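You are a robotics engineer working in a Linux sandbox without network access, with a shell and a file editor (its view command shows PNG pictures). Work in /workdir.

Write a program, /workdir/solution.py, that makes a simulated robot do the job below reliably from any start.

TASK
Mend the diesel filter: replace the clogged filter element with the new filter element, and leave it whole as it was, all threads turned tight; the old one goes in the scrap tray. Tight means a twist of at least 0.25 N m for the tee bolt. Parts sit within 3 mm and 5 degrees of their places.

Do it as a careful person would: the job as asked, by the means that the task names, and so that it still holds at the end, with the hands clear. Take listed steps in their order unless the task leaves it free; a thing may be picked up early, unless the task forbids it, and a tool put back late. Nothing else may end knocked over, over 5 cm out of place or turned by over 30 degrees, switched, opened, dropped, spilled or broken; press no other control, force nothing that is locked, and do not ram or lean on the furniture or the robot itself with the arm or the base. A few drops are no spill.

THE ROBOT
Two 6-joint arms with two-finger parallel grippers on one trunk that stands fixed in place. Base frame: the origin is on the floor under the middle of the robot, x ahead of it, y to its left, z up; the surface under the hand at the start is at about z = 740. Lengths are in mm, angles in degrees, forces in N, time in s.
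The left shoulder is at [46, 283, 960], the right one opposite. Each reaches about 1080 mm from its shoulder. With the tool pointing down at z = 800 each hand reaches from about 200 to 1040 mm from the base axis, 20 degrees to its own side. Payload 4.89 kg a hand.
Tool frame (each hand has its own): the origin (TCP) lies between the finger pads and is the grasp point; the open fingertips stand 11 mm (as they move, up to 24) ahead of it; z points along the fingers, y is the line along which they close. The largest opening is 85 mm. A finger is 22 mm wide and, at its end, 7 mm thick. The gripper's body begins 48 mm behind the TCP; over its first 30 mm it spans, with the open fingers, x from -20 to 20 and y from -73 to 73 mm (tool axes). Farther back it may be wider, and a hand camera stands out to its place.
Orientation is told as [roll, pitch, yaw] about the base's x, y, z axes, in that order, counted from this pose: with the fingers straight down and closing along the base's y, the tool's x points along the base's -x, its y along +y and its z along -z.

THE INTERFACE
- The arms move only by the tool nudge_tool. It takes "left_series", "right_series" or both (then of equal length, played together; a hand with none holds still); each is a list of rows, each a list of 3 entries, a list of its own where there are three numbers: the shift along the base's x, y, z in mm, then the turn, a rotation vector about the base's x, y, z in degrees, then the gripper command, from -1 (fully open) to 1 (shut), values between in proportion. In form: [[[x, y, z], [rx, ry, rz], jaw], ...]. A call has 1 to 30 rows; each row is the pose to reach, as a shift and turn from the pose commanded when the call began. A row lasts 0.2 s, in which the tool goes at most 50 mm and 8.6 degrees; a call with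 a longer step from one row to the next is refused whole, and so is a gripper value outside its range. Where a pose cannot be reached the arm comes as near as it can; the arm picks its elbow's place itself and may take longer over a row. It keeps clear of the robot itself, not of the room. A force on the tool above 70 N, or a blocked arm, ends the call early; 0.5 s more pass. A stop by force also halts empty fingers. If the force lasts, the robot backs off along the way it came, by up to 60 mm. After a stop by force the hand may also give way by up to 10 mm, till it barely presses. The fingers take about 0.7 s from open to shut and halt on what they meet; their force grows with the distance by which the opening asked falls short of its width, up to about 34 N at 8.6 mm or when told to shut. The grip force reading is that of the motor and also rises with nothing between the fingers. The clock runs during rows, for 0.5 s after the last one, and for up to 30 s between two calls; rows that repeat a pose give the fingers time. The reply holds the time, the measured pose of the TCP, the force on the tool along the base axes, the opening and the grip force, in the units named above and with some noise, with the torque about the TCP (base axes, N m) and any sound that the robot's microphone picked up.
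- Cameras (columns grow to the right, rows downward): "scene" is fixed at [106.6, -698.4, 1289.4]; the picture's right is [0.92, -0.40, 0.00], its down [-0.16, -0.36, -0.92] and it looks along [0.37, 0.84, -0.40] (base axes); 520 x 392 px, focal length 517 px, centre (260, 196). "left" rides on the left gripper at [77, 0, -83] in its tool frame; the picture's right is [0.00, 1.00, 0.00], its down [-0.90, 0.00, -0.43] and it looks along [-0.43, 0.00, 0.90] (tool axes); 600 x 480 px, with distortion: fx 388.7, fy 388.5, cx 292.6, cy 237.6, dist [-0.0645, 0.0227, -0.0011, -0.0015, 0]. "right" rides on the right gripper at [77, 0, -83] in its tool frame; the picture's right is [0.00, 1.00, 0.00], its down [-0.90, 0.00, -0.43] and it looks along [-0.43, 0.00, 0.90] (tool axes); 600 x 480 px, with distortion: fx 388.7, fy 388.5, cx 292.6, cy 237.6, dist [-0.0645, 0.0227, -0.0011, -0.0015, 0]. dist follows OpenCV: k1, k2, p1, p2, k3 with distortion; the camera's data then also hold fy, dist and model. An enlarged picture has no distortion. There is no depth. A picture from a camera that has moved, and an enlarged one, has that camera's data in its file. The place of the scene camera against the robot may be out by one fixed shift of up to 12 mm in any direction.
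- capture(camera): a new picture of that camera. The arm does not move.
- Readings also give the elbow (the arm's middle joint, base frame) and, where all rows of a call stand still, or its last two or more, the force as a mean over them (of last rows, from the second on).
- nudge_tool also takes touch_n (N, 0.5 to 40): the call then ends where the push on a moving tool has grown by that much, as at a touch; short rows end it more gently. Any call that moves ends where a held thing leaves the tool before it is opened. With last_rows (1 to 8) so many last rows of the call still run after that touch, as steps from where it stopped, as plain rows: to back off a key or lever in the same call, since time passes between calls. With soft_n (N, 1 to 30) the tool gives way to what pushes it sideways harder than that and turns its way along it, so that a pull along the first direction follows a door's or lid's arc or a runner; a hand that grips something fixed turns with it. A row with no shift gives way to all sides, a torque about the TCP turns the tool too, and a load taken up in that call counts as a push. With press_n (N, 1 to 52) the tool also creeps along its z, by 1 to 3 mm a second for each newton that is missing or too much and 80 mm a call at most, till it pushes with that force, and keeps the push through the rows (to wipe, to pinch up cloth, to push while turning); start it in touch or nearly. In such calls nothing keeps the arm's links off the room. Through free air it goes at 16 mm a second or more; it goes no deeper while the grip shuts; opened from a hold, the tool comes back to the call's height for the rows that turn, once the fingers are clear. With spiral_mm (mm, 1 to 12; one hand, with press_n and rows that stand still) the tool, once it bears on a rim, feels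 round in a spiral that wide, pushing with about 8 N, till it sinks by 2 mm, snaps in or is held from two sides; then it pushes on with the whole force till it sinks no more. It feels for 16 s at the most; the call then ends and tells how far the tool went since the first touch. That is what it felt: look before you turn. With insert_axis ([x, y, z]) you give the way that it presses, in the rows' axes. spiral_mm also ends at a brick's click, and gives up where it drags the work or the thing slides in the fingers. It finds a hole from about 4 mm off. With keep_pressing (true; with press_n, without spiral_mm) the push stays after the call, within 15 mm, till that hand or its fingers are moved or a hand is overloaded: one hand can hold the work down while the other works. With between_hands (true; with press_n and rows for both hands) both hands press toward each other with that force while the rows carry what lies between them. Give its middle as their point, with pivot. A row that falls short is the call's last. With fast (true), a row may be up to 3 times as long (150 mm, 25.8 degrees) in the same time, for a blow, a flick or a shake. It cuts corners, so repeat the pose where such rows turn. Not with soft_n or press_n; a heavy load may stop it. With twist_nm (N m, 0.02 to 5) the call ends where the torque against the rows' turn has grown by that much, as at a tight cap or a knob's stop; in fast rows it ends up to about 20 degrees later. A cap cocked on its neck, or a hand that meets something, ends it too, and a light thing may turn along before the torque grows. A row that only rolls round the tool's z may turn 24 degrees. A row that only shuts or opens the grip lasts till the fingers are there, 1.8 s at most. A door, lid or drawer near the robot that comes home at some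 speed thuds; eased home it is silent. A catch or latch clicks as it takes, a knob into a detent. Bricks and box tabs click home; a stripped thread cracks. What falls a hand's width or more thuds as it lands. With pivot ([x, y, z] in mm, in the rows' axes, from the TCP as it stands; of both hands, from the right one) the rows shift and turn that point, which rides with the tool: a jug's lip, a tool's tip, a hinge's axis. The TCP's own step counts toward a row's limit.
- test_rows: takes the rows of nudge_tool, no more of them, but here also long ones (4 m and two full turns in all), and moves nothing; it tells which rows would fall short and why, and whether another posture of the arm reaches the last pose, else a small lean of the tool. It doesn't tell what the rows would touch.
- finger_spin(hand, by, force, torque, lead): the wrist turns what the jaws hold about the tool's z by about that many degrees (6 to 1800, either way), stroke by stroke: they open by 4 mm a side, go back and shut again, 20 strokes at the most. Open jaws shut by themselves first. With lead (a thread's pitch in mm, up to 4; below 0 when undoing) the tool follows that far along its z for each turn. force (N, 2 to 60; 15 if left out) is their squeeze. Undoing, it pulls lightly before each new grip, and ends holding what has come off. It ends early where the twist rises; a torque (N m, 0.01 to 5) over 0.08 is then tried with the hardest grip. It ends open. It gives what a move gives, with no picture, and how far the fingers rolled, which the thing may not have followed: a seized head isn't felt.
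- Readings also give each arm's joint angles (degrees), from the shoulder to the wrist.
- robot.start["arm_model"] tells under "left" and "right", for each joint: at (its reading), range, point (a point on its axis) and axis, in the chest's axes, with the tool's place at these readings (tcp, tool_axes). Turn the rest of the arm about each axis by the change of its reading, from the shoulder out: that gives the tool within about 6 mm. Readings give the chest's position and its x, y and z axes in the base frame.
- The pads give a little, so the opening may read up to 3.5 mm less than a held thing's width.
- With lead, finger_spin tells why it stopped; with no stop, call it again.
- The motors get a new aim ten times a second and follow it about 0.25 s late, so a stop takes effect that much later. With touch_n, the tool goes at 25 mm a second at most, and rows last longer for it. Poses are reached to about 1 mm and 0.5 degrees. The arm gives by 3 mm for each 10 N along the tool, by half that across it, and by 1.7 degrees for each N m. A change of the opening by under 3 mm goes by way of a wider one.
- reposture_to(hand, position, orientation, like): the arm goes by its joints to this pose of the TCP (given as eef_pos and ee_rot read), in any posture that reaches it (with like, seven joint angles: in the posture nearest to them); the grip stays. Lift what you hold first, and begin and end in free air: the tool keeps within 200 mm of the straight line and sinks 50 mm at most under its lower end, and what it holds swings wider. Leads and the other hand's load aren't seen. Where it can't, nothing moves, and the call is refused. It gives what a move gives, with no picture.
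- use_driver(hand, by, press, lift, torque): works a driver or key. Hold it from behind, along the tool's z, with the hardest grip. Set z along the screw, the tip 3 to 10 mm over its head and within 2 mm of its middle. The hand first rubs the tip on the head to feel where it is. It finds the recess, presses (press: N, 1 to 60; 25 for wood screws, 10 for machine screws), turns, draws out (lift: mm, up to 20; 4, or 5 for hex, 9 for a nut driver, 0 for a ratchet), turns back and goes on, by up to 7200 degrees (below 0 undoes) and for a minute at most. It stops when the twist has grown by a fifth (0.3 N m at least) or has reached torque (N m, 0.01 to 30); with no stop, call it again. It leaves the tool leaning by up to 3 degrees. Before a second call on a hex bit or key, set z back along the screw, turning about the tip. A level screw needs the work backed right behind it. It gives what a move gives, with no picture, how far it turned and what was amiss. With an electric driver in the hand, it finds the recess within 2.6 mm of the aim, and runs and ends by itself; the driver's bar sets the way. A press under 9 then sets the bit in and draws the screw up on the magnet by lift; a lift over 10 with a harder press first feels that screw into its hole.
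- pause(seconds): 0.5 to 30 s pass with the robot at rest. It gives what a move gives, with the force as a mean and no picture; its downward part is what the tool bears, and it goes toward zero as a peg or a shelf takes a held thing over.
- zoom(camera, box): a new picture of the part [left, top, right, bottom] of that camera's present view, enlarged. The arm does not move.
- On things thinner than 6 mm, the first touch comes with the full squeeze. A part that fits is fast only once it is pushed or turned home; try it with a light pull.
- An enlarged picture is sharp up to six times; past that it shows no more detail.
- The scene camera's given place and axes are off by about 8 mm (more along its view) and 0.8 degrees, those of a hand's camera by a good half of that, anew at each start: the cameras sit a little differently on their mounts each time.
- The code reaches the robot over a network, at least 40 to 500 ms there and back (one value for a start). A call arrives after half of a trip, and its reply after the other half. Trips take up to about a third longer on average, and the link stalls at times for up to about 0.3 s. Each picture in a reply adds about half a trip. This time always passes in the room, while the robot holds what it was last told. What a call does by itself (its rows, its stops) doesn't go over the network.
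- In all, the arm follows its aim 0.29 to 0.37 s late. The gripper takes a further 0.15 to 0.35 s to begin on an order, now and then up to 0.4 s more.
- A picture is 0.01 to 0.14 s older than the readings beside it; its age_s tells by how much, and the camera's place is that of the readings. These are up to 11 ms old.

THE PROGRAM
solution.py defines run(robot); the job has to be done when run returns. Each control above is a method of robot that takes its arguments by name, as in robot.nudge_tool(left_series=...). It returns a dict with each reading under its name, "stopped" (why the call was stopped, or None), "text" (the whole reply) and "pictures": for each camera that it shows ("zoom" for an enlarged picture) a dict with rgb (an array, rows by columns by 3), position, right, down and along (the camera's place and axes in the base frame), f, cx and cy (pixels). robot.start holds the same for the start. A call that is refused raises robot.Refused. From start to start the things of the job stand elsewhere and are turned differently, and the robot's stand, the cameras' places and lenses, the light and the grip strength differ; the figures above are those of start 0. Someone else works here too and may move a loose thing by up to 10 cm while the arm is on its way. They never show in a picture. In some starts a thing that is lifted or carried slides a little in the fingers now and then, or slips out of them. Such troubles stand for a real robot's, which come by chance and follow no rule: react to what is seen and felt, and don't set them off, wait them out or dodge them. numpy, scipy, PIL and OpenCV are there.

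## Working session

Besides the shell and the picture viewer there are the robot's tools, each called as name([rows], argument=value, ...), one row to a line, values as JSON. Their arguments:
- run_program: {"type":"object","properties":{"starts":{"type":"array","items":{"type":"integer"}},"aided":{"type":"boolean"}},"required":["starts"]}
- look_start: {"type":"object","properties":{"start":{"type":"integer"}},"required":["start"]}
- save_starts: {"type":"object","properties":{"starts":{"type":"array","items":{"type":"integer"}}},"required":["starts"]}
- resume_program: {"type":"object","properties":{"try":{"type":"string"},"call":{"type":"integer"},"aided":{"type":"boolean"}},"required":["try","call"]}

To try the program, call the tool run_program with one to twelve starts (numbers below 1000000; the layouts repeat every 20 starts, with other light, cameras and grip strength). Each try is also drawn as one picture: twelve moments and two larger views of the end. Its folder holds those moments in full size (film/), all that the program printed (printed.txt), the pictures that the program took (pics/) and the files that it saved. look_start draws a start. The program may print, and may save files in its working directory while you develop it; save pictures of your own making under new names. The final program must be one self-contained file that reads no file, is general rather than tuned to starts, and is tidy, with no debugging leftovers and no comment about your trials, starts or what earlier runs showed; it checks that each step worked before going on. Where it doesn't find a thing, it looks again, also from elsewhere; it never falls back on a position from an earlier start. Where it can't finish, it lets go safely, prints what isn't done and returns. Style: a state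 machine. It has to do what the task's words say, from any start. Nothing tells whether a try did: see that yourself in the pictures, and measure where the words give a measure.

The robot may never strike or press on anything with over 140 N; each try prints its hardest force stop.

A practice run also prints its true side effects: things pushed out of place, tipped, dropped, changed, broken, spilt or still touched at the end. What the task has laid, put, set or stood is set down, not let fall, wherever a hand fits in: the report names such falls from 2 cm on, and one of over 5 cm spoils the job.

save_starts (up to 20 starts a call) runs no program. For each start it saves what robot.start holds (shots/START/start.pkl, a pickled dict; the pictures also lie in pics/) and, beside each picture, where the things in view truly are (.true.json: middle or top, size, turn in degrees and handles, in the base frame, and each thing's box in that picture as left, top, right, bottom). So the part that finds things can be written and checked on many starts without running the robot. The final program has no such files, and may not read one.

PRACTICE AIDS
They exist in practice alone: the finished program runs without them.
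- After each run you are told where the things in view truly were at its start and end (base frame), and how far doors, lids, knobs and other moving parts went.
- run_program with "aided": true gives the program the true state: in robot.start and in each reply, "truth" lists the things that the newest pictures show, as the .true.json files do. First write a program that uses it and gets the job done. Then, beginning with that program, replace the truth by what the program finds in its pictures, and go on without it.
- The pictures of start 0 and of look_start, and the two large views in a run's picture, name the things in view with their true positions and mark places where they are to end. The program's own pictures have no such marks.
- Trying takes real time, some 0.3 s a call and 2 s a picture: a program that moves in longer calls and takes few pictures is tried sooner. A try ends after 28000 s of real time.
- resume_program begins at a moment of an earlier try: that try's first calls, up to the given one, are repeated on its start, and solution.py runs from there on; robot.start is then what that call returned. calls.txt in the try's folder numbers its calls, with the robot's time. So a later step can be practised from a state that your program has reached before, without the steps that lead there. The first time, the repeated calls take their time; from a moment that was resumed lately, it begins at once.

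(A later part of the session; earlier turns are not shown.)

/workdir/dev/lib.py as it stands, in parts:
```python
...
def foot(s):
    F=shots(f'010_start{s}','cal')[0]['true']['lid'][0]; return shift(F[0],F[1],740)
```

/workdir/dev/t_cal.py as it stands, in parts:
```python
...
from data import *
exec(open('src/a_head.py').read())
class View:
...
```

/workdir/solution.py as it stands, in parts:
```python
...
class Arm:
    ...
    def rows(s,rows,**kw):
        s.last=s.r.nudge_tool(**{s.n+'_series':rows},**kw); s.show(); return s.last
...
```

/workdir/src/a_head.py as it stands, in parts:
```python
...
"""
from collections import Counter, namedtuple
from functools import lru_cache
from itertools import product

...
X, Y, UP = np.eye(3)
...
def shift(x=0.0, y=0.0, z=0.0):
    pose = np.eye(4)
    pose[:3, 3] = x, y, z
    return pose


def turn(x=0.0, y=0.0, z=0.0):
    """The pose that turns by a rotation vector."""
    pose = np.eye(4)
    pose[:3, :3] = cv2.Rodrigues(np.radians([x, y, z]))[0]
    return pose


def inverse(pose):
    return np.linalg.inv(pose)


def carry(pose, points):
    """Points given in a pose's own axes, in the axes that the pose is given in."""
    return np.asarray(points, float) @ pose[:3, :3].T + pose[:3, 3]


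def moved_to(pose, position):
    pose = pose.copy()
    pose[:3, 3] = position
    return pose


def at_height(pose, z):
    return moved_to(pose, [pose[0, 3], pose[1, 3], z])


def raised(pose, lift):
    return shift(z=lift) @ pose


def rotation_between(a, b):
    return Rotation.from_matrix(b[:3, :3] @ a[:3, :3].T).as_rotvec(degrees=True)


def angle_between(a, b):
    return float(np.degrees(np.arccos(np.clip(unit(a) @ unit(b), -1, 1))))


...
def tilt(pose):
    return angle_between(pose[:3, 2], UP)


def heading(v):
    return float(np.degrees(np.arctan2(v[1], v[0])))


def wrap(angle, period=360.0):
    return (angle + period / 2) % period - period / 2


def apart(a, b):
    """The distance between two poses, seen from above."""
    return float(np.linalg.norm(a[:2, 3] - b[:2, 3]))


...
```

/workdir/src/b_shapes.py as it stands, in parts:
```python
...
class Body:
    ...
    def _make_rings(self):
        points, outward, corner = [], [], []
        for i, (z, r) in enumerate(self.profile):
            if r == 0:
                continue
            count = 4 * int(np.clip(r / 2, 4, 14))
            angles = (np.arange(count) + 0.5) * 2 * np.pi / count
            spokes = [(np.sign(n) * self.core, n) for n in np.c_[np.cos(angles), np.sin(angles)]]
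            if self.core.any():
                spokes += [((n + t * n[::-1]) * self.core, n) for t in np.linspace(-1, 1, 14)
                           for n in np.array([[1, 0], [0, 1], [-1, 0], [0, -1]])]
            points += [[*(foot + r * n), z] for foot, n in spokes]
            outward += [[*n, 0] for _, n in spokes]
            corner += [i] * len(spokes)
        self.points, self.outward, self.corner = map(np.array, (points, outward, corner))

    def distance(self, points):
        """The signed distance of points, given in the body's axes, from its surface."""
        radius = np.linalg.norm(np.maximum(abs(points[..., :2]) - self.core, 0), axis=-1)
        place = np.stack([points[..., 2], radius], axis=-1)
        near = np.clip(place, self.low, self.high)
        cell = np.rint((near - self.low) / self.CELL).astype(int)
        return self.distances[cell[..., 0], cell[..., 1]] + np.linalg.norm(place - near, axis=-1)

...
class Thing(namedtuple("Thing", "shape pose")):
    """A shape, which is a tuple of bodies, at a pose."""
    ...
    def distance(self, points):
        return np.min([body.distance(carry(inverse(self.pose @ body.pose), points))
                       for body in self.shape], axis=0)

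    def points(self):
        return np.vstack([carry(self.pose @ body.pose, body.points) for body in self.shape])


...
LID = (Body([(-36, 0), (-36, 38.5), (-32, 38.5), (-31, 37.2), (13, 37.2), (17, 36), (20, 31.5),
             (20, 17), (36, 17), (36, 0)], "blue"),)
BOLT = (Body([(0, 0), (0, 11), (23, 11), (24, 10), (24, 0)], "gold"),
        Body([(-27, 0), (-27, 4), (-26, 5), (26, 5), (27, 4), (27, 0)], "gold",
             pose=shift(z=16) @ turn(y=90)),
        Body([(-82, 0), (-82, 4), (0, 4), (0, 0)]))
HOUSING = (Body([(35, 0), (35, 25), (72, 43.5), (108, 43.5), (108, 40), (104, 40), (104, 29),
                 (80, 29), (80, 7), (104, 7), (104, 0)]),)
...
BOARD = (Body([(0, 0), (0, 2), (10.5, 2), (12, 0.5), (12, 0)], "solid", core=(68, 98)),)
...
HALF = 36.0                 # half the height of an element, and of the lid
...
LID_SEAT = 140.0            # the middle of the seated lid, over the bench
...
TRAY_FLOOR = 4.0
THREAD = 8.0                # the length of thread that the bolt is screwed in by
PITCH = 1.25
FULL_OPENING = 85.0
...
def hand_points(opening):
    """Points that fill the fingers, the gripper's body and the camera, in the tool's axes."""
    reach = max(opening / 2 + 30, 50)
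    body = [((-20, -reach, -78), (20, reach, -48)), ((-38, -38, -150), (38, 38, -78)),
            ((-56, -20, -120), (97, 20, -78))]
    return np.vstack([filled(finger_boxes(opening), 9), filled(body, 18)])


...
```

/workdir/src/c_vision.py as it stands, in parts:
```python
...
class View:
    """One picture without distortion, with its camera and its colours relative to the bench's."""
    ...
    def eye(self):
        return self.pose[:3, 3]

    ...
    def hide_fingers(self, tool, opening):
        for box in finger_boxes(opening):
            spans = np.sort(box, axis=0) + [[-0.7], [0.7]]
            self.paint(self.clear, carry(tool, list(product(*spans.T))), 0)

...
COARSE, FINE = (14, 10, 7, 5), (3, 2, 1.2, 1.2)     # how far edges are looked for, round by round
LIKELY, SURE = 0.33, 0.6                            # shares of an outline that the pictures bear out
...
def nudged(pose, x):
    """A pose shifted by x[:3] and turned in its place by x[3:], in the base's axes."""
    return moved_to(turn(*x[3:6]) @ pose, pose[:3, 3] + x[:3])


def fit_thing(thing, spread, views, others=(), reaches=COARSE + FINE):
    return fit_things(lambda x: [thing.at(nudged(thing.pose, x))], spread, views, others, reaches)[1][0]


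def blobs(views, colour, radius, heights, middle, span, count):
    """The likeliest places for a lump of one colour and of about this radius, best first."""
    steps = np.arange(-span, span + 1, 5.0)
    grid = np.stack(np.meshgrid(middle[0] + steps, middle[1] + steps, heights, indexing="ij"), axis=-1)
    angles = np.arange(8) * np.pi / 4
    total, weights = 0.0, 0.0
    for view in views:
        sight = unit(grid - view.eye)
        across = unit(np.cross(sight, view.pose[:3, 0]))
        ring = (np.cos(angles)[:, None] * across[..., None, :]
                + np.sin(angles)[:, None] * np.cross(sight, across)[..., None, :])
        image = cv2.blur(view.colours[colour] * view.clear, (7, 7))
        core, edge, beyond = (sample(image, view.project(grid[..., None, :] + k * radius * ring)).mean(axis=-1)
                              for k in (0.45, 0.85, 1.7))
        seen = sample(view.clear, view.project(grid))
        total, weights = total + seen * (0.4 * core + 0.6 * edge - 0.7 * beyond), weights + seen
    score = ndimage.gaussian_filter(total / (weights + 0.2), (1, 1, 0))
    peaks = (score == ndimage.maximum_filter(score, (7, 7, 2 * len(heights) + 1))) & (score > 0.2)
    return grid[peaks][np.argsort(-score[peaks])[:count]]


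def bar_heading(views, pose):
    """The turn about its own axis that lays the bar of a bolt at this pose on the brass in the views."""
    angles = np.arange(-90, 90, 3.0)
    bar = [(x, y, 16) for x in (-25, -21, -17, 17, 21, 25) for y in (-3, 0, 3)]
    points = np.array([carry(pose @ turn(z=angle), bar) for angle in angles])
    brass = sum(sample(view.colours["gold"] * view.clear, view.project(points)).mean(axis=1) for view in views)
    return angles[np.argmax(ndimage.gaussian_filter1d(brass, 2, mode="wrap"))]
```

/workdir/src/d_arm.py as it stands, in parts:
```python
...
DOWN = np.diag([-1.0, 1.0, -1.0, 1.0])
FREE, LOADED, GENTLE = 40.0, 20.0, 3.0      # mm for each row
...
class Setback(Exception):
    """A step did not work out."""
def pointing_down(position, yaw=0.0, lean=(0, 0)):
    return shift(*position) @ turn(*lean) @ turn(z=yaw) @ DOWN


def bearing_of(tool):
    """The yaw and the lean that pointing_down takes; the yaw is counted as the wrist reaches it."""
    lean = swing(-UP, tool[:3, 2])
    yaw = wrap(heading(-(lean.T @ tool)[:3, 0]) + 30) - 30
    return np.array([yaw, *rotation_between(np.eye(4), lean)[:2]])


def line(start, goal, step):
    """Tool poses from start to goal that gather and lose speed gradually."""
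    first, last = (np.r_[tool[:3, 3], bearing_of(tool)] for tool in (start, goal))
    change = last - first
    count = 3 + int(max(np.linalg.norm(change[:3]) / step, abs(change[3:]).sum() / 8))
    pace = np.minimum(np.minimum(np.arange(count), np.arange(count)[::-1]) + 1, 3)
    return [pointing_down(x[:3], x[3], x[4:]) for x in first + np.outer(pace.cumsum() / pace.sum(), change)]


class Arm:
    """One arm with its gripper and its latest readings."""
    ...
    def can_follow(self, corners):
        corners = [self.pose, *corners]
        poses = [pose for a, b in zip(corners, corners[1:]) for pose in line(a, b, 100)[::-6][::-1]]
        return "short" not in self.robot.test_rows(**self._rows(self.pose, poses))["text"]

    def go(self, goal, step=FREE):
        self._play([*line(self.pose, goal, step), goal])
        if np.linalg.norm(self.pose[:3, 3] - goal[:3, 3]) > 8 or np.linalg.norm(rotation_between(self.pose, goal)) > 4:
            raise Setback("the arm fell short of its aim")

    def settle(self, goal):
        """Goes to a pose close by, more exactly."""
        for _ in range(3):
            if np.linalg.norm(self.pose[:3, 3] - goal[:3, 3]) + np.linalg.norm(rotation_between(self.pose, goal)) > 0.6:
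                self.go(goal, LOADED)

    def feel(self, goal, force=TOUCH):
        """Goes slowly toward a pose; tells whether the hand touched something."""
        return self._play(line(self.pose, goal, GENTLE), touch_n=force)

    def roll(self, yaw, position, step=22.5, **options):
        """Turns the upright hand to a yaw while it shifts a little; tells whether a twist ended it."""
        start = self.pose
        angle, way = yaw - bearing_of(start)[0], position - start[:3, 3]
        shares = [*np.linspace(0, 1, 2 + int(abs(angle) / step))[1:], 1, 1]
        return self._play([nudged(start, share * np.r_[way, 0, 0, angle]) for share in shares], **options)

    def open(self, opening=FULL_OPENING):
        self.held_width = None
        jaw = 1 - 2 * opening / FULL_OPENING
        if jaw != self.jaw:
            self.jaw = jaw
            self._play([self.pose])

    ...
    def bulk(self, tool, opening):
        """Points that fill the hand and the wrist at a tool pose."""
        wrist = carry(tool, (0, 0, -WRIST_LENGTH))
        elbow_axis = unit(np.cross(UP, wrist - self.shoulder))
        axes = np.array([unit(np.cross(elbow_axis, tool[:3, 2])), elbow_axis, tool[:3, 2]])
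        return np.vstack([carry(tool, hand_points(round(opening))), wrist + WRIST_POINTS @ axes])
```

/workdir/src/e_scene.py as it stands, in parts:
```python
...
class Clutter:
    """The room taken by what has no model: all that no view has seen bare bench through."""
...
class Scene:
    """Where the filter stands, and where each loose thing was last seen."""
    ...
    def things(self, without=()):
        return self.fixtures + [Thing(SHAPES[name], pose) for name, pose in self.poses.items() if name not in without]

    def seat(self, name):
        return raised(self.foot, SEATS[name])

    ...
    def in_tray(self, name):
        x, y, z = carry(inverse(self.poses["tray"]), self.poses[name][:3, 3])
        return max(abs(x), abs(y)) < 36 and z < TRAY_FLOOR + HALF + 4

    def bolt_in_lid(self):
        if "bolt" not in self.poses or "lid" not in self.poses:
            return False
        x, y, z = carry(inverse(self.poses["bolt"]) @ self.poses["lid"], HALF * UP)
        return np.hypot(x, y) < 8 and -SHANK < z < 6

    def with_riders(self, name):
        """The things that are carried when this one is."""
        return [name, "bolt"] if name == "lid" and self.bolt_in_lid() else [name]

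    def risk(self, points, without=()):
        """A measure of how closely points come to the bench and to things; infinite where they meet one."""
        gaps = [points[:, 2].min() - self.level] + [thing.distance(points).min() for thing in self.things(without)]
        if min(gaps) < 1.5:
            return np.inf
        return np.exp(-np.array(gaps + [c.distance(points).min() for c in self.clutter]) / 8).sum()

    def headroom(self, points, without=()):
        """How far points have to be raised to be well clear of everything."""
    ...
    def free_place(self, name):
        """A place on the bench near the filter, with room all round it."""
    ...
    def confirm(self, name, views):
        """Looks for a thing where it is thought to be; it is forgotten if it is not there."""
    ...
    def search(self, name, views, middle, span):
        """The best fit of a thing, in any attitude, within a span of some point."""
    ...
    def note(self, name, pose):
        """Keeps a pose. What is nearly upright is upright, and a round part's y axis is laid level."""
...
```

```bash
cd /workdir && cat > src/f_hand.py <<'E'


# ---------------------------------------------------------------- handling

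Grip = namedtuple("Grip", "height width opening spins leans cost")
Plan = namedtuple("Plan", "grip grasp target")

# Where the TCP goes along a part's axis, and how the hand may be turned about it and leant from it.
ROUND, LEANS = range(0, 360, 15), (0, -15, 15, -30, 30, -45, 45, -60, 60, -90, 90)
HEAD_GRIP = Grip(27, 22, 70, (0, 180), (0,), 0)
ELEMENT_GRIPS = (Grip(21, 54, 85, ROUND, LEANS, 0), Grip(21, 54, 66, ROUND, LEANS, 0.2))
GRIPS = {"lid": (Grip(44, 34, 64, ROUND, (0,), 0), Grip(-4, 75, 85, ROUND, LEANS, 0.6)),
         "bolt": (HEAD_GRIP,), "clogged element": ELEMENT_GRIPS, "new element": ELEMENT_GRIPS}
MOST_LEAN = 56.0
HOVER = 65.0


class Hand:
    """The working hand: it looks, and it moves things about in the scene."""

    def __init__(self, robot, side):
        self.robot, self.arm = robot, Arm(robot, side)
        self.scene = None
        self.mount = np.eye(4)          # how the camera really sits, against what it tells
        self.bench_tone = None
        self.load = {}                  # the poses of what it holds, in the tool's axes

    def look(self):
        view = View(self.robot.capture(camera=self.arm.side)["pictures"][self.arm.side], self.bench_tone)
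        view.pose = view.told @ self.mount
        view.hide_fingers(self.arm.pose, self.arm.opening)
        return view

    def look_from(self, point, lookouts):
        """Views from (x, y, z, yaw) lookouts, which are counted from a point."""
        views = []
        for *offset, yaw in lookouts:
            pose = pointing_down(point + offset, yaw)
            if self.arm.can_follow([pose]):
                self.travel(pose)
                views.append(self.look())
        if not views:
            raise Setback("no lookout is in reach")
        return views

    def route(self, start, goal, opening, load):
        """The corners of a way up, across and down that is as low as it can safely be."""
        ends = [at_height(pose, max(start[2, 3], goal[2, 3])) for pose in (start, goal)]
        swept = [points for tool in line(*ends, 20) for points in
                 (self.arm.bulk(tool, opening), *(Thing(SHAPES[n], tool @ p).points() for n, p in load.items()))]
        lift = self.scene.headroom(np.vstack(swept), load) if self.scene else 0
        return [raised(ends[0], lift), raised(ends[1], lift), goal]

    def travel(self, goal):
        for corner in self.route(self.arm.pose, goal, self.arm.opening, self.load):
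            if difference(self.arm.pose, corner) > 2:
                self.arm.go(corner, LOADED if self.load else FREE)

    def _load_with(self, name, tool):
        """What the hand holds after it has gripped a part. The bolt sinks in the lid as that is lifted."""
        load = {name: inverse(tool) @ self.scene.poses[name]}
        if "bolt" in self.scene.with_riders(name)[1:]:
            bar = (inverse(self.scene.poses["lid"]) @ self.scene.poses["bolt"])[:3, 0]
            load["bolt"] = load["lid"] @ shift(z=HALF) @ turn(z=heading(bar))
        return load

    def _cost(self, tool, opening, without):
        yaw, *lean = bearing_of(tool)
        if not -165 < yaw < 125 or np.hypot(*lean) > MOST_LEAN:
            return np.inf
        return self.scene.risk(self.arm.bulk(tool, opening), without) + (np.hypot(*lean) / 60) ** 2 + abs(yaw) / 2000

    def plan(self, name, targets):
        """The safest grasp that takes a part to one of the (pose, cost) targets, turned as it suits."""
        pose, carried = self.scene.poses[name], self.scene.with_riders(name)
        riders = [Thing(SHAPES[n], self.scene.poses[n]) for n in carried[1:]]
        queue = []
        for grip in GRIPS[name]:
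            for spin, lean in product(grip.spins, grip.leans):
                grasp = shift(z=grip.height) @ turn(z=spin) @ turn(y=lean) @ DOWN
                cost = grip.cost + self._cost(pose @ grasp, grip.opening, carried)
                for rider in riders if cost < np.inf else ():
                    gap = rider.distance(carry(pose @ grasp, hand_points(grip.width))).min()
                    cost += 1 / gap if gap > 2 else np.inf
                queue.append((cost, len(queue), Plan(grip, grasp, None)))
        heapq.heapify(queue)
        tickets = count(len(queue))
        while queue and queue[0][0] < np.inf:
            cost, _, plan = heapq.heappop(queue)
            if plan.target is None:
                for (target, extra), spin in product(targets, ROUND):
                    target = nudged(target, (0, 0, 0, 0, 0, spin))
                    extra += self._cost(target @ plan.grasp, plan.grip.opening, carried) + abs(wrap(spin)) / 500
                    heapq.heappush(queue, (cost + extra, next(tickets), plan._replace(target=target)))
            else:
                pick, put = pose @ plan.grasp, plan.target @ plan.grasp
                if self.arm.can_follow([pick, raised(put, HOVER), put]):
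                    return plan
        raise Setback(f"no safe grasp of the {name} was found")

    def pick(self, name, plan):
        """Takes hold of a part, after a look from above and another from between the fingers."""
        scene, arm = self.scene, self.arm
        arm.open(plan.grip.opening)
        self.travel(raised(scene.poses[name] @ plan.grasp, HOVER))
        tool = self._still_there(name) @ plan.grasp
        arm.settle(raised(tool, HOVER - 10))
        if arm.feel(tool):
            raise Setback(f"the hand met something on its way to the {name}")
        arm.settle(self._still_there(name) @ plan.grasp)
        if not arm.grip(plan.grip.width):
            arm.open(plan.grip.opening)
            raise Setback(f"the fingers did not get the {name}")
        load = self._load_with(name, arm.pose)
        centring = shift(y=-carry(load[name], plan.grip.height * UP)[1])
        self.load = {n: centring @ pose for n, pose in load.items()}
        for n in load:
            del scene.poses[n]

    def _still_there(self, name):
        before = self.scene.poses[name]
        if not self.scene.confirm(name, [self.look()]) or apart(before, self.scene.poses[name]) > 6:
            raise Setback(f"the {name} is no longer where it was")
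        return self.scene.poses[name]

    def put(self, name, plan, depth):
        """Lowers the held part by feel over the last stretch, and lets go once it stands."""
        arm = self.arm
        self._check_load(name)
        goal = plan.target @ inverse(self.load[name])
        arm.settle(raised(goal, depth))
        if not arm.feel(raised(goal, -10)):
            raise Setback(f"nothing bears the {name}")
        if arm.pose[2, 3] > goal[2, 3] + 3:
            self._check_load(name)
            if (arm.pose @ self.load[name])[2, 3] > plan.target[2, 3] + 3.5:
                raise Setback(f"the {name} does not go down")
        self.release(plan.grip.opening)

    def _check_load(self, name):
        """Sees whether the part has slid in the fingers."""
        tool, held, views = self.arm.pose, self.load[name], [self.look()]
        others = self.scene.things() + [Thing(SHAPES[n], tool @ p) for n, p in self.load.items() if n != name]
        slides = [fit_things(lambda x: [Thing(SHAPES[name], tool @ shift(*x[:3]) @ turn(y=x[3]) @ held)],
                             spread, views, others, (10, 7, 5) + FINE) for spread in ((0.2, 0.2, 8, 0.2), (5, 0.2, 8, 5))]
        x, (fit,) = slides[slides[1][1][0].support > slides[0][1][0].support + 0.1]
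        if fit.support > LIKELY:
            self.load = {n: shift(x[0], 0, x[2]) @ turn(y=x[3]) @ p for n, p in self.load.items()}

    def release(self, opening=FULL_OPENING):
        load, self.load = self.load, {}
        for name, held in load.items():
            self.scene.note(name, self.arm.pose @ held)
        self.arm.open(opening)
        self.arm.go(raised(self.arm.pose, HOVER + 15), LOADED)
E
cat > src/g_job.py <<'E'


# ---------------------------------------------------------------- the job

BENCH_LEVEL = 740.0
SNUG, TIGHT = 0.2, 0.55     # N m: the twist that tells that the bolt is down, and the one added to it

# Lookouts are (x, y, z, yaw) of the hand, counted from a point on the bench.
ROUND_THE_FILTER = ((0, 0, 280, 90), (-40, 0, 265, 0), (0, 0, 300, -165), (0, 0, 260, -90))
OVER_THE_BENCH = ((-100, 220, 390, 0), (-130, 0, 390, 0), (-100, -220, 390, 0))
FARTHER_OUT = ((-100, -420, 400, 0), (60, -150, 400, -120), (60, 150, 400, -160), (-100, 430, 400, 0))
CLOSE_BY = ((0, 0, 230, 60), (0, 0, 230, -60))


class Job:
    """The state machine. Each state is a method that gives the next one; after a setback the
    bench is surveyed anew, and the job goes on from what is seen there."""

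    MOST_SETBACKS = 6

    def __init__(self, robot):
        self.robot = robot
        self.hand = Hand(robot, "left")
        self.arm = self.hand.arm
        self.scene = None
        self.album = []
        self.bolt_home = None
        self.screwed, self.scrapped, self.tight = True, False, False

    def run(self):
        setbacks = Counter()
        state = self.make_room
        while state:
            print(state.__name__.replace("_", " "))
            try:
                state = state()
            except (Setback, self.robot.Refused) as trouble:
                print(f"  setback: {trouble}")
                setbacks[state] += 1
                if state == self.withdraw:
                    break
                state = self.withdraw if setbacks[state] > self.MOST_SETBACKS else self.recover
        self.report()

    def next_step(self):
        scene = self.scene
        if self.screwed:
            return self.withdraw if self.tight else self.unscrew_bolt
        if not scene.seated("new element"):
            if apart(scene.poses["lid"], scene.foot) < 90 or tilt(scene.poses["lid"]) > 4:
                return self.set_lid_aside
            return self.fit_new_element if self.scrapped else self.scrap_clogged_element
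        if not scene.seated("lid"):
            return self.put_lid_on
        return self.tighten_bolt if scene.bolt_in_lid() else self.put_bolt_in

    def report(self):
        seated = self.scene.seated if self.scene else lambda name: False
        aims = {"the clogged element is not in the scrap tray": self.scrapped,
                "the new element is not in the housing": seated("new element"),
                "the lid is not back on": seated("lid"),
                "the tee bolt has not been tightened": self.tight}
        left = [text for text, done in aims.items() if not done]
        print("Not done: " + "; ".join(left) if left else "Done: the filter is mended.")

    # States that look

    def make_room(self):
        """Moves the idle hand out to its own side, above everything."""
        idle = Arm(self.robot, "right")
        idle.go(pointing_down((450, -520, BENCH_LEVEL + 420)))
        return self.find_filter

    def find_filter(self):
        """Looks closely at each blue lump that the scene camera shows, then along the bench."""
        overview = View(self.robot.capture(camera="scene")["pictures"]["scene"])
        lumps = blobs([overview], "blue", 36, [BENCH_LEVEL + LID_SEAT], (550, 0), 450, 3)
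        for x, y in [*lumps[:, :2], (480, 100), (480, -150), (480, 350)]:
            self.hand.bench_tone = None
            view, = self.hand.look_from(np.array([x, y, BENCH_LEVEL]), [(-20, 0, 380, 0)])
            self.hand.bench_tone = view.bench_tone
            for lump in blobs([view], "blue", 36, [BENCH_LEVEL + LID_SEAT], (x, y), 200, 2):
                lid = fit_thing(Thing(LID, shift(*lump)), (20, 20, 0, 0, 0, 0), [view])
                if lid.support > 0.45 and self.measure_filter(raised(lid.thing.pose, -LID_SEAT), view):
                    return self.survey
        raise Setback("the filter is not to be seen")

    def measure_filter(self, foot, first_view):
        """Fits the whole filter and the camera's mount together, to views from all round."""
        views = [first_view] + self.hand.look_from(foot[:3, 3], ROUND_THE_FILTER)
        bar = bar_heading(views, raised(foot, SEATS["bolt"]))

        def model(x):
            for view in views:
                view.pose = view.told @ shift(*x[:3]) @ turn(*x[3:6])
            base = foot @ shift(*x[6:9])
            return [Thing(BOARD, base @ turn(z=x[9])), Thing(LID, raised(base, SEATS["lid"])),
                    Thing(BOLT, raised(base, SEATS["bolt"]) @ turn(z=bar + x[10]))]

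        x, fits = fit_things(model, (5, 5, 5, 0.6, 0.6, 0.6, 15, 15, 5, 10, 15), views,
                             [Thing(HOUSING, foot)], COARSE + FINE + (1,))
        if min(fit.support for fit in fits) < 0.5:
            return False
        board, lid, self.bolt_home = (fit.thing.pose for fit in fits)
        self.hand.mount = shift(*x[:3]) @ turn(*x[3:6])
        self.scene = self.hand.scene = Scene(board)
        self.scene.poses = {"lid": lid, "bolt": self.bolt_home, "clogged element": self.scene.seat("clogged element")}
        self.album = views
        return True

    def survey(self):
        """Finds every loose thing, and maps the rest of the bench."""
        scene = self.scene
        views = self.hand.look_from(scene.foot[:3, 3], OVER_THE_BENCH)
        for name in SHAPES:
            if name in self.hand.load or "element" in name and scene.seated(name):
                continue
            if not scene.confirm(name, views) and not self.find(name, views):
                views += self.hand.look_from(scene.foot[:3, 3], FARTHER_OUT)
                if not self.find(name, views):
                    raise Setback(f"the {name} is not to be seen")
        scene.clutter = scene.clutter or [Clutter(self.album + views, scene.foot, scene.things())]
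        self.scrapped = self.scrapped and scene.in_tray("clogged element")
        return self.next_step()

    def find(self, name, views):
        fit = self.scene.search(name, views, self.scene.foot[:3, 3], 450)
        if fit and fit.support > LIKELY:
            spot = at_height(fit.thing.pose, self.scene.level)[:3, 3]
            fit = self.scene.search(name, self.hand.look_from(spot, CLOSE_BY), spot, 30)
            if fit and fit.support > 0.45:
                self.scene.note(name, fit.thing.pose)
        return name in self.scene.poses

    def recover(self):
        """Lets things come to rest and gets the hand free of them."""
        if not self.scene:
            return self.find_filter
        self.robot.pause(seconds=2)
        if self.hand.load:
            name = next(iter(self.hand.load))
            self.set_down(name)
        self.arm.go(at_height(self.arm.pose, max(self.arm.pose[2, 3], self.scene.level + 280)), LOADED)
        self.arm.open()
        return self.survey

    # States that move a part

    def move(self, name, targets, depth):
        """Takes a part to the best of some targets, and sees that it stands there."""
        hand, scene = self.hand, self.scene
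        plan = hand.plan(name, targets)
        hand.pick(name, plan)
        hand.travel(raised(plan.target @ inverse(hand.load[name]), depth))
        hand.put(name, plan, depth)
        views = [hand.look()]
        scene.poses[name] = plan.target
        if not scene.confirm(name, views):
            raise Setback(f"the {name} did not stay where it was put")
        if name == "lid" and scene.bolt_in_lid():
            self.see_bolt(views)

    def see_bolt(self, views):
        fit = self.scene.search("bolt", views, self.scene.poses["lid"][:3, 3], 30)
        if fit.support < LIKELY:
            del self.scene.poses["bolt"]
            raise Setback("the bolt is not to be seen in the lid")
        self.scene.note("bolt", fit.thing.pose)

    def upright_at(self, name, place, height):
        """The part standing over a place, facing as it does now."""
        return shift(*place[:3, 3]) @ shift(z=height) @ turn(z=heading(self.scene.poses[name][:3, 1]) - 90)

    def stand_aside(self, name):
        self.move(name, [(self.upright_at(name, self.scene.free_place(name), HALF), 0)], 25)

    def bring_home(self, name, depth):
        if tilt(self.scene.poses[name]) > 20:
            return self.stand_aside(name)
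        self.move(name, [(self.upright_at(name, self.scene.foot, SEATS[name]), 0)], depth)
        if not self.scene.seated(name):
            raise Setback(f"the {name} is not seated")

    def set_lid_aside(self):
        self.stand_aside("lid")
        return self.next_step()

    def scrap_clogged_element(self):
        name = "clogged element"
        self.move(name, [(self.upright_at(name, self.scene.poses["tray"], TRAY_FLOOR + HALF), 0)], 35)
        self.scrapped = self.scene.in_tray(name)
        return self.next_step()

    def fit_new_element(self):
        self.bring_home("new element", 40)
        return self.next_step()

    def put_lid_on(self):
        self.bring_home("lid", 70)
        return self.next_step()

    def put_bolt_in(self):
        raise Setback("the bolt is not in the lid")

    # States that turn the bolt

    def grip_head(self, yaw, height):
        """Takes the bolt by its head, across the bar; height is how far the head is off the lid."""
        position = carry(self.scene.seat("bolt"), (HEAD_GRIP.height + height) * UP)
        self.arm.open(HEAD_GRIP.opening)
        if np.linalg.norm(self.arm.pose[:3, 3] - position) > 10:
            self.hand.travel(pointing_down(position + 35 * UP, yaw))
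            if self.arm.feel(pointing_down(position, yaw)):
                raise Setback("the hand met something on its way to the bolt")
        else:
            self.arm.roll(yaw, self.arm.pose[:3, 3])
        self.arm.settle(pointing_down(position, yaw))
        if not self.arm.grip(HEAD_GRIP.width):
            self.arm.open(HEAD_GRIP.opening)
            raise Setback("the fingers did not get the bolt's head")
        return self.arm.pose[:3, 3]

    def leave_bolt(self):
        self.arm.open(HEAD_GRIP.opening)
        self.arm.go(raised(self.arm.pose, HOVER), LOADED)
        self.see_bolt([self.hand.look()])

    def bolt_state(self, middle_yaw):
        """The hand's yaw nearest to the given one that suits the bar, and how far the head is off the lid."""
        bolt = self.scene.poses["bolt"]
        return middle_yaw + wrap(heading(bolt[:3, 0]) - middle_yaw, 180), bolt[2, 3] - self.bolt_home[2, 3]

    def unscrew_bolt(self):
        """Half turns, each ending in a light pull, until the bolt comes up with the hand."""
        yaw, height = self.bolt_state(-60)
        for _ in range(int(3 * THREAD / PITCH)):
            start = self.grip_head(yaw, min(height, THREAD))
            self.arm.roll(90, start + 3.5 * UP)
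            height, yaw = height + PITCH * (90 - yaw) / 360, -90
            if self.arm.pose[2, 3] > start[2] + 2.2 and self.arm.pull < 3.5:
                self.screwed = False
                self.arm.go(moved_to(self.arm.pose, start + UP), GENTLE)
                self.leave_bolt()
                return self.next_step()
        self.leave_bolt()
        raise Setback("the bolt does not come free")

    def tighten_bolt(self):
        """Half turns until the twist rises, then a slow turn on to well over the twist asked for."""
        yaw, height = self.bolt_state(40)
        for _ in range(int(3 * THREAD / PITCH)):
            start = self.grip_head(yaw, max(height, 0))
            self.screwed = (self.arm.roll(-90, start - 1.5 * UP, 12, twist_nm=SNUG) and
                            self.arm.roll(bearing_of(self.arm.pose)[0] - 80, self.arm.pose[:3, 3], 3, twist_nm=TIGHT))
            if self.screwed:
                break
            height, yaw = height - PITCH * (yaw + 90) / 360, 90
        self.leave_bolt()
        self.tight = self.screwed and self.scene.seated("bolt")
        if not self.tight:
            raise Setback("the bolt is not screwed down")
        return self.next_step()

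    def withdraw(self):
        """Sets down whatever is still held, and lifts the hand clear."""
        if self.hand.load:
            self.set_down(next(iter(self.hand.load)))
        self.arm.open()
        self.arm.go(at_height(self.arm.pose, BENCH_LEVEL + 400))

    def set_down(self, name):
        """Stands the held part on the bench as it hangs in the fingers."""
        hand, arm = self.hand, self.arm
        held = arm.pose @ hand.load[name]
        bottom = np.r_[held[:2, 3], Thing(SHAPES[name], held).points()[:, 2].min()]
        goal = shift(*(self.scene.free_place(name)[:3, 3] - bottom)) @ arm.pose
        hand.travel(raised(goal, 40))
        arm.feel(raised(goal, -15))
        hand.release()


def run(robot):
    Job(robot).run()
E
python - <<'E'
s=open('src/a_head.py').read()
s=s.replace("from collections import","import heapq\nfrom collections import").replace("import product","import count, product")
s=s.replace('''def angle_between''','''def difference(a, b):
    """How unlike two poses are: mm and degrees together."""
    return np.linalg.norm(a[:3, 3] - b[:3, 3]) + np.linalg.norm(rotation_between(a, b))


def angle_between''')
open('src/a_head.py','w').write(s)
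s=open('src/d_arm.py').read()
s=s.replace("if np.linalg.norm(self.pose[:3, 3] - goal[:3, 3]) > 8 or np.linalg.norm(rotation_between(self.pose, goal)) > 4:","if difference(self.pose, goal) > 10:")
s=s.replace("if np.linalg.norm(self.pose[:3, 3] - goal[:3, 3]) + np.linalg.norm(rotation_between(self.pose, goal)) > 0.6:","if difference(self.pose, goal) > 0.7:")
s=s.replace("    count = 3 + int(max","    rows = np.arange(3 + int(max").replace("abs(change[3:]).sum() / 8))","abs(change[3:]).sum() / 8)))").replace("np.minimum(np.arange(count), np.arange(count)[::-1])","np.minimum(rows, rows[::-1])")
open('src/d_arm.py','w').write(s)
s=open('src/b_shapes.py').read()
s=s.replace("count = 4 * int","number = 4 * int").replace("(np.arange(count) + 0.5) * 2 * np.pi / count","(np.arange(number) + 0.5) * 2 * np.pi / number")
open('src/b_shapes.py','w').write(s)
s=open('src/c_vision.py').read()
s=s.replace("span, count):","span, most):").replace("[:count]]","[:most]]")
open('src/c_vision.py','w').write(s)
s=open('src/f_hand.py').read()
s=s.replace("slides[slides[1][1][0].support > slides[0][1][0].support + 0.1]","slides[int(slides[1][1][0].support > slides[0][1][0].support + 0.1)]")
open('src/f_hand.py','w').write(s)
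E
cat > dev/wrap.py <<'E'


# ======== practice wrapper: logs calls, fits and (when aided) the truth; never part of the final program
import json as _json, time as _time, pickle as _pickle, builtins as _b, traceback as _tb
_KEYS={'tee bolt':'bolt','filter lid':'lid','new filter element':'new element','clogged filter element':'clogged element','scrap tray':'tray'}
_T={}; _S={'n':0,'pics':0,'job':None}
def _log(*a):
    with open('log.txt','a') as f: _b.print(*a,file=f)
def print(*a):
    _log('##',*a)
    if 'setback' in a[0] or 'one:' in a[0]: _b.print(*a)
def _r(v,k=1): return np.round(np.asarray(v,float),k).tolist()
class _Robot:
    def __init__(s,r): s.r=r; s.start=r.start; s.Refused=r.Refused; s.truth(r.start)
    def truth(s,r):
        ch=[]
        for o in r.get('truth',()):
            if o['name'] in _KEYS and 'centre' in o:
                k=_KEYS[o['name']]; v=(o['centre'],o['yaw'],o['tilt'])
                if _T.get(k)!=v: ch.append(f"{k[:4]}{[int(x) for x in v[0]]}y{v[1]:.0f}t{v[2]}")
                _T[k]=v
        return ' '.join(ch)
    def __getattr__(s,name):
        def call(**kw):
            if name=='nudge_tool' and '_inject' in globals(): kw=_inject(s.r,kw) or kw
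            r=getattr(s.r,name)(**kw); _S['n']+=1; t=s.truth(r)
            if name=='nudge_tool' and 'left_series' in kw:
                o={k:v for k,v in kw.items() if 'series' not in k}
                _log(_S['n'],r['time'],len(kw['left_series']),o or '',r['left_eef_pos'],r['left_ee_rot'],'F',r.get('left_mean force',r['left_ft_force']),'T',r['left_wrist_torque'][2],'o',r['left_opening'],(r['stopped'] or '')[28:60],r.get('heard',''),t)
            elif name=='capture': _S['pics']+=1; _log(_S['n'],'picture',_S['pics'],t)
            else: _log(_S['n'],name,r['text'][:100] if name=='test_rows' else '',t)
            return r
        return call
def _err(name,pose):
    c=carry(pose,(0,0,-29 if name=='bolt' else 12 if name=='tray' else 0))
    return f"{name} {_r(c)} tilt {tilt(pose):.1f} yaw {heading(pose[:3,0]):.0f}"+(f" err {_r(c-_T[name][0])} true tilt {_T[name][2]}" if name in _T else '')
def _after(cls,meth,f):
    old=getattr(cls,meth)
    def new(self,*a,**k):
        t=_time.process_time(); r=old(self,*a,**k); _log('   ',meth,f(self,r,*a),f'({_time.process_time()-t:.1f}s)'); return r
    new.__name__=meth; setattr(cls,meth,new)
_ft=fit_things; _last=[]
def fit_things(*a,**k):
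    r=_ft(*a,**k); _last.append(r); del _last[:-2]; return r
_sup=lambda: ' '.join(f'{f.support:.2f}/{f.shown:.2f}' for r in _last for f in r[1])
_after(Scene,'confirm',lambda s,r,name,*a:(_err(name,s.poses[name]) if r else name+' NOT THERE')+' '+_sup())
_after(Scene,'search',lambda s,r,name,*a:(_err(name,r.thing.pose)+f' {r.support:.2f}/{r.shown:.2f}' if r else name+' NONE'))
_after(Hand,'_check_load',lambda s,r,name,*a:_err(name,s.arm.pose@s.load[name])+' '+_sup()+str([_r(x[0]) for x in _last]))
_after(Hand,'plan',lambda s,r,name,*a:f"{r.grip[:3]} pick {_r(bearing_of(s.scene.poses[name]@r.grasp),0)} put {_r(bearing_of(r.target@r.grasp),0)} at {_r(r.target[:3,3])}")
_after(Job,'measure_filter',lambda s,r,*a:f"{r} {_r(_last[-1][0])} {_sup()} "+(_err('lid',s.scene.poses['lid']) if r else ''))
_views=[]; _look=Hand.look
def _look2(s):
    v=_look(s); _views.append(dict(n=_S['n'],pic=_S['pics'],tool=s.arm.pose,opening=s.arm.opening,true=dict(_T),poses=dict(s.scene.poses) if s.scene else {},load=dict(s.load))); return v
Hand.look=_look2
def run(robot):
    job=_S['job']=Job(_Robot(robot))
    try: job.run()
    except Exception: _log(_tb.format_exc()); raise
    finally:
        _pickle.dump(dict(views=_views,mount=job.hand.mount,tone=job.hand.bench_tone,foot=job.scene and job.scene.foot,clutter=job.scene and job.scene.clutter and (job.scene.clutter[0].heights,job.scene.clutter[0].bare)),open('state.pkl','wb'))
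E
cat > dev/build.sh <<'E'
#!/bin/bash
# no argument: the final program; otherwise the named dev files are appended
cd /workdir; cat src/*.py "$@" > solution.py; python -m pyflakes solution.py 2>/dev/null; python -c "import solution" && wc -l solution.py
E
chmod +x dev/build.sh; dev/build.sh dev/wrap.py
```

```text
1254 solution.py
```

run_program(starts=[0], aided=true)

```text
start 0: the program ran to its end; ended at 3209 s after 1427 calls; force stops 0; side effects: none; picture: runs/014_start0/film.png
truly, at the start (base frame, mm): new filter element middle [445.0, -117.0, 776.0], turned 174.0 degrees; filter lid middle [470.0, 90.0, 880.0], turned -90.0 degrees; tee bolt middle [470.0, 90.0, 887.0], turned -90.0 degrees; scrap tray top [320.0, -65.0, 744.0], turned -90.0 degrees; yellow plug middle [448.0, -187.0, 748.0], turned -90.0 degrees; yellow plug middle [448.0, -283.0, 748.0], turned -90.0 degrees; red plug middle [448.0, -352.0, 748.0], turned -90.0 degrees; wiring chart middle [726.0, -400.0, 873.0], turned -90.0 degrees; yellow lead middle [335.0, -235.0, 743.0]; scrap tray middle [320.0, -65.0, 752.0], turned -90.0 degrees; leaflet middle [728.0, 96.0, 873.0], turned -90.0 degrees; red plug middle [448.0, -448.0, 748.0], turned -90.0 degrees
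truly, at the end (base frame, mm): filter lid middle [470.0, 90.0, 880.0], turned -60.0 degrees; tee bolt middle [470.0, 90.0, 887.0], turned 31.0 degrees; clogged filter element middle [320.0, -65.0, 780.0], turned -88.0 degrees; scrap tray top [320.0, -65.0, 744.0], turned -90.0 degrees; leaflet middle [728.0, 96.0, 873.0], turned -90.0 degrees; red plug middle [448.0, -448.0, 748.0], turned -90.0 degrees; red plug middle [448.0, -352.0, 748.0], turned -90.0 degrees; scrap tray middle [320.0, -65.0, 752.0], turned -90.0 degrees; red lead middle [335.0, -400.0, 743.0]; wiring chart middle [726.0, -400.0, 873.0], turned -90.0 degrees
  setback: the bolt is not screwed down
  setback: the bolt is not screwed down
  setback: the bolt is not screwed down
  setback: the bolt is not screwed down
  setback: the bolt is not screwed down
  setback: the bolt is not screwed down
  setback: the bolt is not screwed down
Not done: the tee bolt has not been tightened
```

```bash
cd /workdir; grep -v '^[0-9]' runs/014_start0/log.txt | head -62 | cut -c1-220
```

```text
## make room
## find filter
    measure_filter True [-2.9, -0.0, -1.4, -0.2, 0.1, -0.0, 0.6, -1.8, 1.0, -0.1, -0.3] 0.77/0.97 0.94/0.89 0.76/0.90 0.72/1.00 lid [469.9, 89.9, 881.0] tilt 0.0 yaw 0 err [-0.1, -0.1, 1.0] true tilt 0 (0.7s)
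## survey
    confirm lid [469.7, 89.7, 882.7] tilt 0.0 yaw 9 err [-0.3, -0.3, 2.7] true tilt 0 0.81/0.84 0.81/0.84 (0.2s)
    confirm bolt [469.5, 89.5, 888.5] tilt 0.0 yaw -91 err [-0.5, -0.5, 1.5] true tilt 0 0.86/0.95 0.86/0.95 (0.1s)
    confirm tray NOT THERE 0.86/0.95 0.86/0.95 (0.0s)
    search tray [320.0, -65.2, 753.0] tilt 0.0 yaw 0 err [0.0, -0.2, 1.0] true tilt 0 0.82/0.71 (1.0s)
    search tray [320.0, -65.0, 753.0] tilt 0.0 yaw -0 err [0.0, -0.0, 1.0] true tilt 0 0.91/1.00 (0.2s)
    confirm new element NOT THERE 0.94/1.00 0.91/1.00 (0.0s)
    search new element [444.1, -117.8, 776.2] tilt 0.9 yaw -123 err [-0.9, -0.8, 0.2] true tilt 0 0.89/0.63 (5.2s)
    search new element [444.6, -117.3, 775.3] tilt 0.6 yaw -111 err [-0.4, -0.3, -0.7] true tilt 0 0.93/1.00 (0.5s)
## unscrew bolt
    search bolt [469.8, 93.9, 891.7] tilt 3.0 yaw 92 err [-0.2, 3.9, -2.3] true tilt 0 0.79/1.00 (0.3s)
## set lid aside
    plan (44, 34, 64) pick [-66.0, 0.0, 0.0] put [-36.0, 0.0, 0.0] at [319.9, 89.9, 777.0] (0.4s)
    confirm lid [469.9, 89.4, 881.3] tilt 0.0 yaw 9 err [-0.1, -0.6, 1.3] true tilt 0 0.80/0.96 0.80/0.96 (0.1s)
    confirm lid [470.2, 89.0, 881.4] tilt 0.0 yaw 7 err [0.2, -1.0, 1.4] true tilt 0 0.89/0.70 0.88/0.69 (0.1s)
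    _check_load lid [319.5, 90.6, 801.4] tilt 0.4 yaw 39 err [0.5, -0.4, 1.4] true tilt 0 0.83/0.64 0.85/0.62[[0.5, -0.0, -0.3, 0.5], [1.1, -0.1, -0.6, 0.1]] (0.1s)
    confirm lid [318.8, 90.0, 777.8] tilt 0.0 yaw 39 err [-0.2, 0.0, 1.8] true tilt 0 0.84/0.97 0.84/0.97 (0.1s)
    search bolt [327.7, 86.1, 788.1] tilt 8.4 yaw -58 err [7.7, -3.9, -4.9] true tilt 1 0.83/1.00 (0.4s)
## scrap clogged element
    plan (21, 54, 85) pick [-0.0, 0.0, 0.0] put [-0.0, 0.0, 0.0] at [320.0, -65.0, 781.0] (0.7s)
    confirm clogged element [470.2, 89.7, 856.7] tilt 0.0 yaw -0 err [0.2, -0.3, 0.7] true tilt 0 0.56/0.85 0.57/0.85 (0.1s)
    confirm clogged element [470.1, 89.8, 857.0] tilt 0.0 yaw -3 err [0.1, -0.2, 1.0] true tilt 0 0.66/0.80 0.66/0.80 (0.1s)
    _check_load clogged element [319.7, -64.9, 815.8] tilt 0.2 yaw -0 err [-0.3, 0.1, 0.8] true tilt 0 0.97/0.63 0.97/0.63[[0.0, -0.4, -0.1, 0.2], [-0.4, -0.4, 0.1, 0.7]] (0.1s)
    confirm clogged element [320.3, -64.8, 779.3] tilt 0.0 yaw -0 err [0.3, 0.2, -0.7] true tilt 0 0.70/1.00 0.70/1.00 (0.1s)
## fit new element
    plan (21, 54, 85) pick [-6.0, 0.0, 0.0] put [-6.0, 0.0, 0.0] at [469.9, 89.9, 857.0] (1.6s)
    confirm new element [445.8, -117.5, 775.1] tilt 0.0 yaw -112 err [0.8, -0.5, -0.9] true tilt 0 0.94/1.00 0.94/1.00 (0.1s)
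    confirm new element [444.9, -117.8, 776.6] tilt 0.0 yaw -113 err [-0.1, -0.8, 0.6] true tilt 0 0.99/1.00 0.99/1.00 (0.1s)
    _check_load new element [469.4, 90.0, 897.0] tilt 0.5 yaw -111 err [0.4, 0.0, 1.0] true tilt 0 1.00/0.64 0.98/0.64[[0.2, -0.4, -0.4, 0.3], [0.3, -0.3, -0.5, 0.5]] (0.1s)
    confirm new element [470.9, 90.0, 854.6] tilt 0.0 yaw -111 err [0.9, -0.0, -1.4] true tilt 0 0.68/0.85 0.68/0.85 (0.1s)
## put lid on
    plan (44, 34, 64) pick [-36.0, 0.0, 0.0] put [-36.0, 0.0, 0.0] at [469.9, 89.9, 881.0] (0.3s)
    confirm lid [318.8, 90.0, 777.9] tilt 0.0 yaw 41 err [-0.2, -0.0, 1.9] true tilt 0 0.92/0.92 0.92/0.92 (0.1s)
    confirm lid [318.7, 90.2, 778.1] tilt 0.0 yaw 42 err [-0.3, 0.2, 2.1] true tilt 0 0.86/0.74 0.86/0.74 (0.1s)
    _check_load lid [470.5, 90.7, 950.6] tilt 0.2 yaw 39 err [0.5, -0.3, 1.6] true tilt 0 0.85/0.62 0.91/0.63[[-0.2, -0.0, 0.4, -0.1], [0.2, -0.0, 0.6, -0.8]] (0.1s)
    confirm lid [470.6, 89.4, 881.4] tilt 0.0 yaw 41 err [0.6, -0.6, 1.4] true tilt 0 0.81/0.95 0.80/0.96 (0.1s)
    search bolt [478.9, 86.4, 890.5] tilt 8.5 yaw 120 err [8.9, -3.6, -4.5] true tilt 0 0.81/1.00 (0.4s)
## tighten bolt
    search bolt [469.6, 82.5, 881.9] tilt 5.7 yaw 98 err [-0.4, -7.5, -5.1] true tilt 0 0.89/0.87 (0.3s)
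##   setback: the bolt is not screwed down
## recover
## survey
    confirm lid [470.1, 89.5, 882.2] tilt 0.0 yaw 48 err [0.1, -0.5, 2.2] true tilt 0 0.78/0.87 0.77/0.87 (0.2s)
    confirm bolt [470.3, 85.4, 887.4] tilt 5.7 yaw 95 err [0.3, -4.6, 0.4] true tilt 0 0.77/0.88 0.82/0.91 (0.2s)
    confirm tray [320.1, -65.2, 753.0] tilt 0.0 yaw 0 err [0.1, -0.2, 1.0] true tilt 0 0.87/0.71 0.87/0.71 (0.2s)
    confirm clogged element [319.4, -64.9, 780.5] tilt 0.0 yaw -4 err [-0.6, 0.1, 0.5] true tilt 0 0.92/0.63 0.92/0.63 (0.2s)
## unscrew bolt
    search bolt [470.1, 96.0, 890.4] tilt 4.9 yaw 63 err [0.1, 6.0, -3.6] true tilt 0 0.84/1.00 (0.3s)
## tighten bolt
    search bolt [476.6, 85.1, 881.6] tilt 7.2 yaw 17 err [6.6, -4.9, -5.4] true tilt 0 0.90/0.84 (0.4s)
##   setback: the bolt is not screwed down
## recover
## survey
    confirm lid [470.0, 89.4, 882.8] tilt 0.0 yaw 48 err [-0.0, -0.6, 2.8] true tilt 0 0.82/0.87 0.81/0.87 (0.2s)
    confirm bolt [473.5, 85.1, 888.7] tilt 7.2 yaw 18 err [3.5, -4.9, 1.7] true tilt 0 0.71/0.86 0.84/0.93 (0.2s)
    confirm tray [320.1, -65.3, 753.2] tilt 0.0 yaw 0 err [0.1, -0.3, 1.2] true tilt 0 0.88/0.71 0.87/0.71 (0.2s)
    confirm clogged element [319.4, -64.9, 780.4] tilt 0.0 yaw -14 err [-0.6, 0.1, 0.4] true tilt 0 0.93/0.63 0.93/0.63 (0.2s)
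## unscrew bolt
    search bolt [470.0, 93.8, 892.0] tilt 3.2 yaw 65 err [-0.0, 3.8, -2.0] true tilt 0 0.83/1.00 (0.3s)
```

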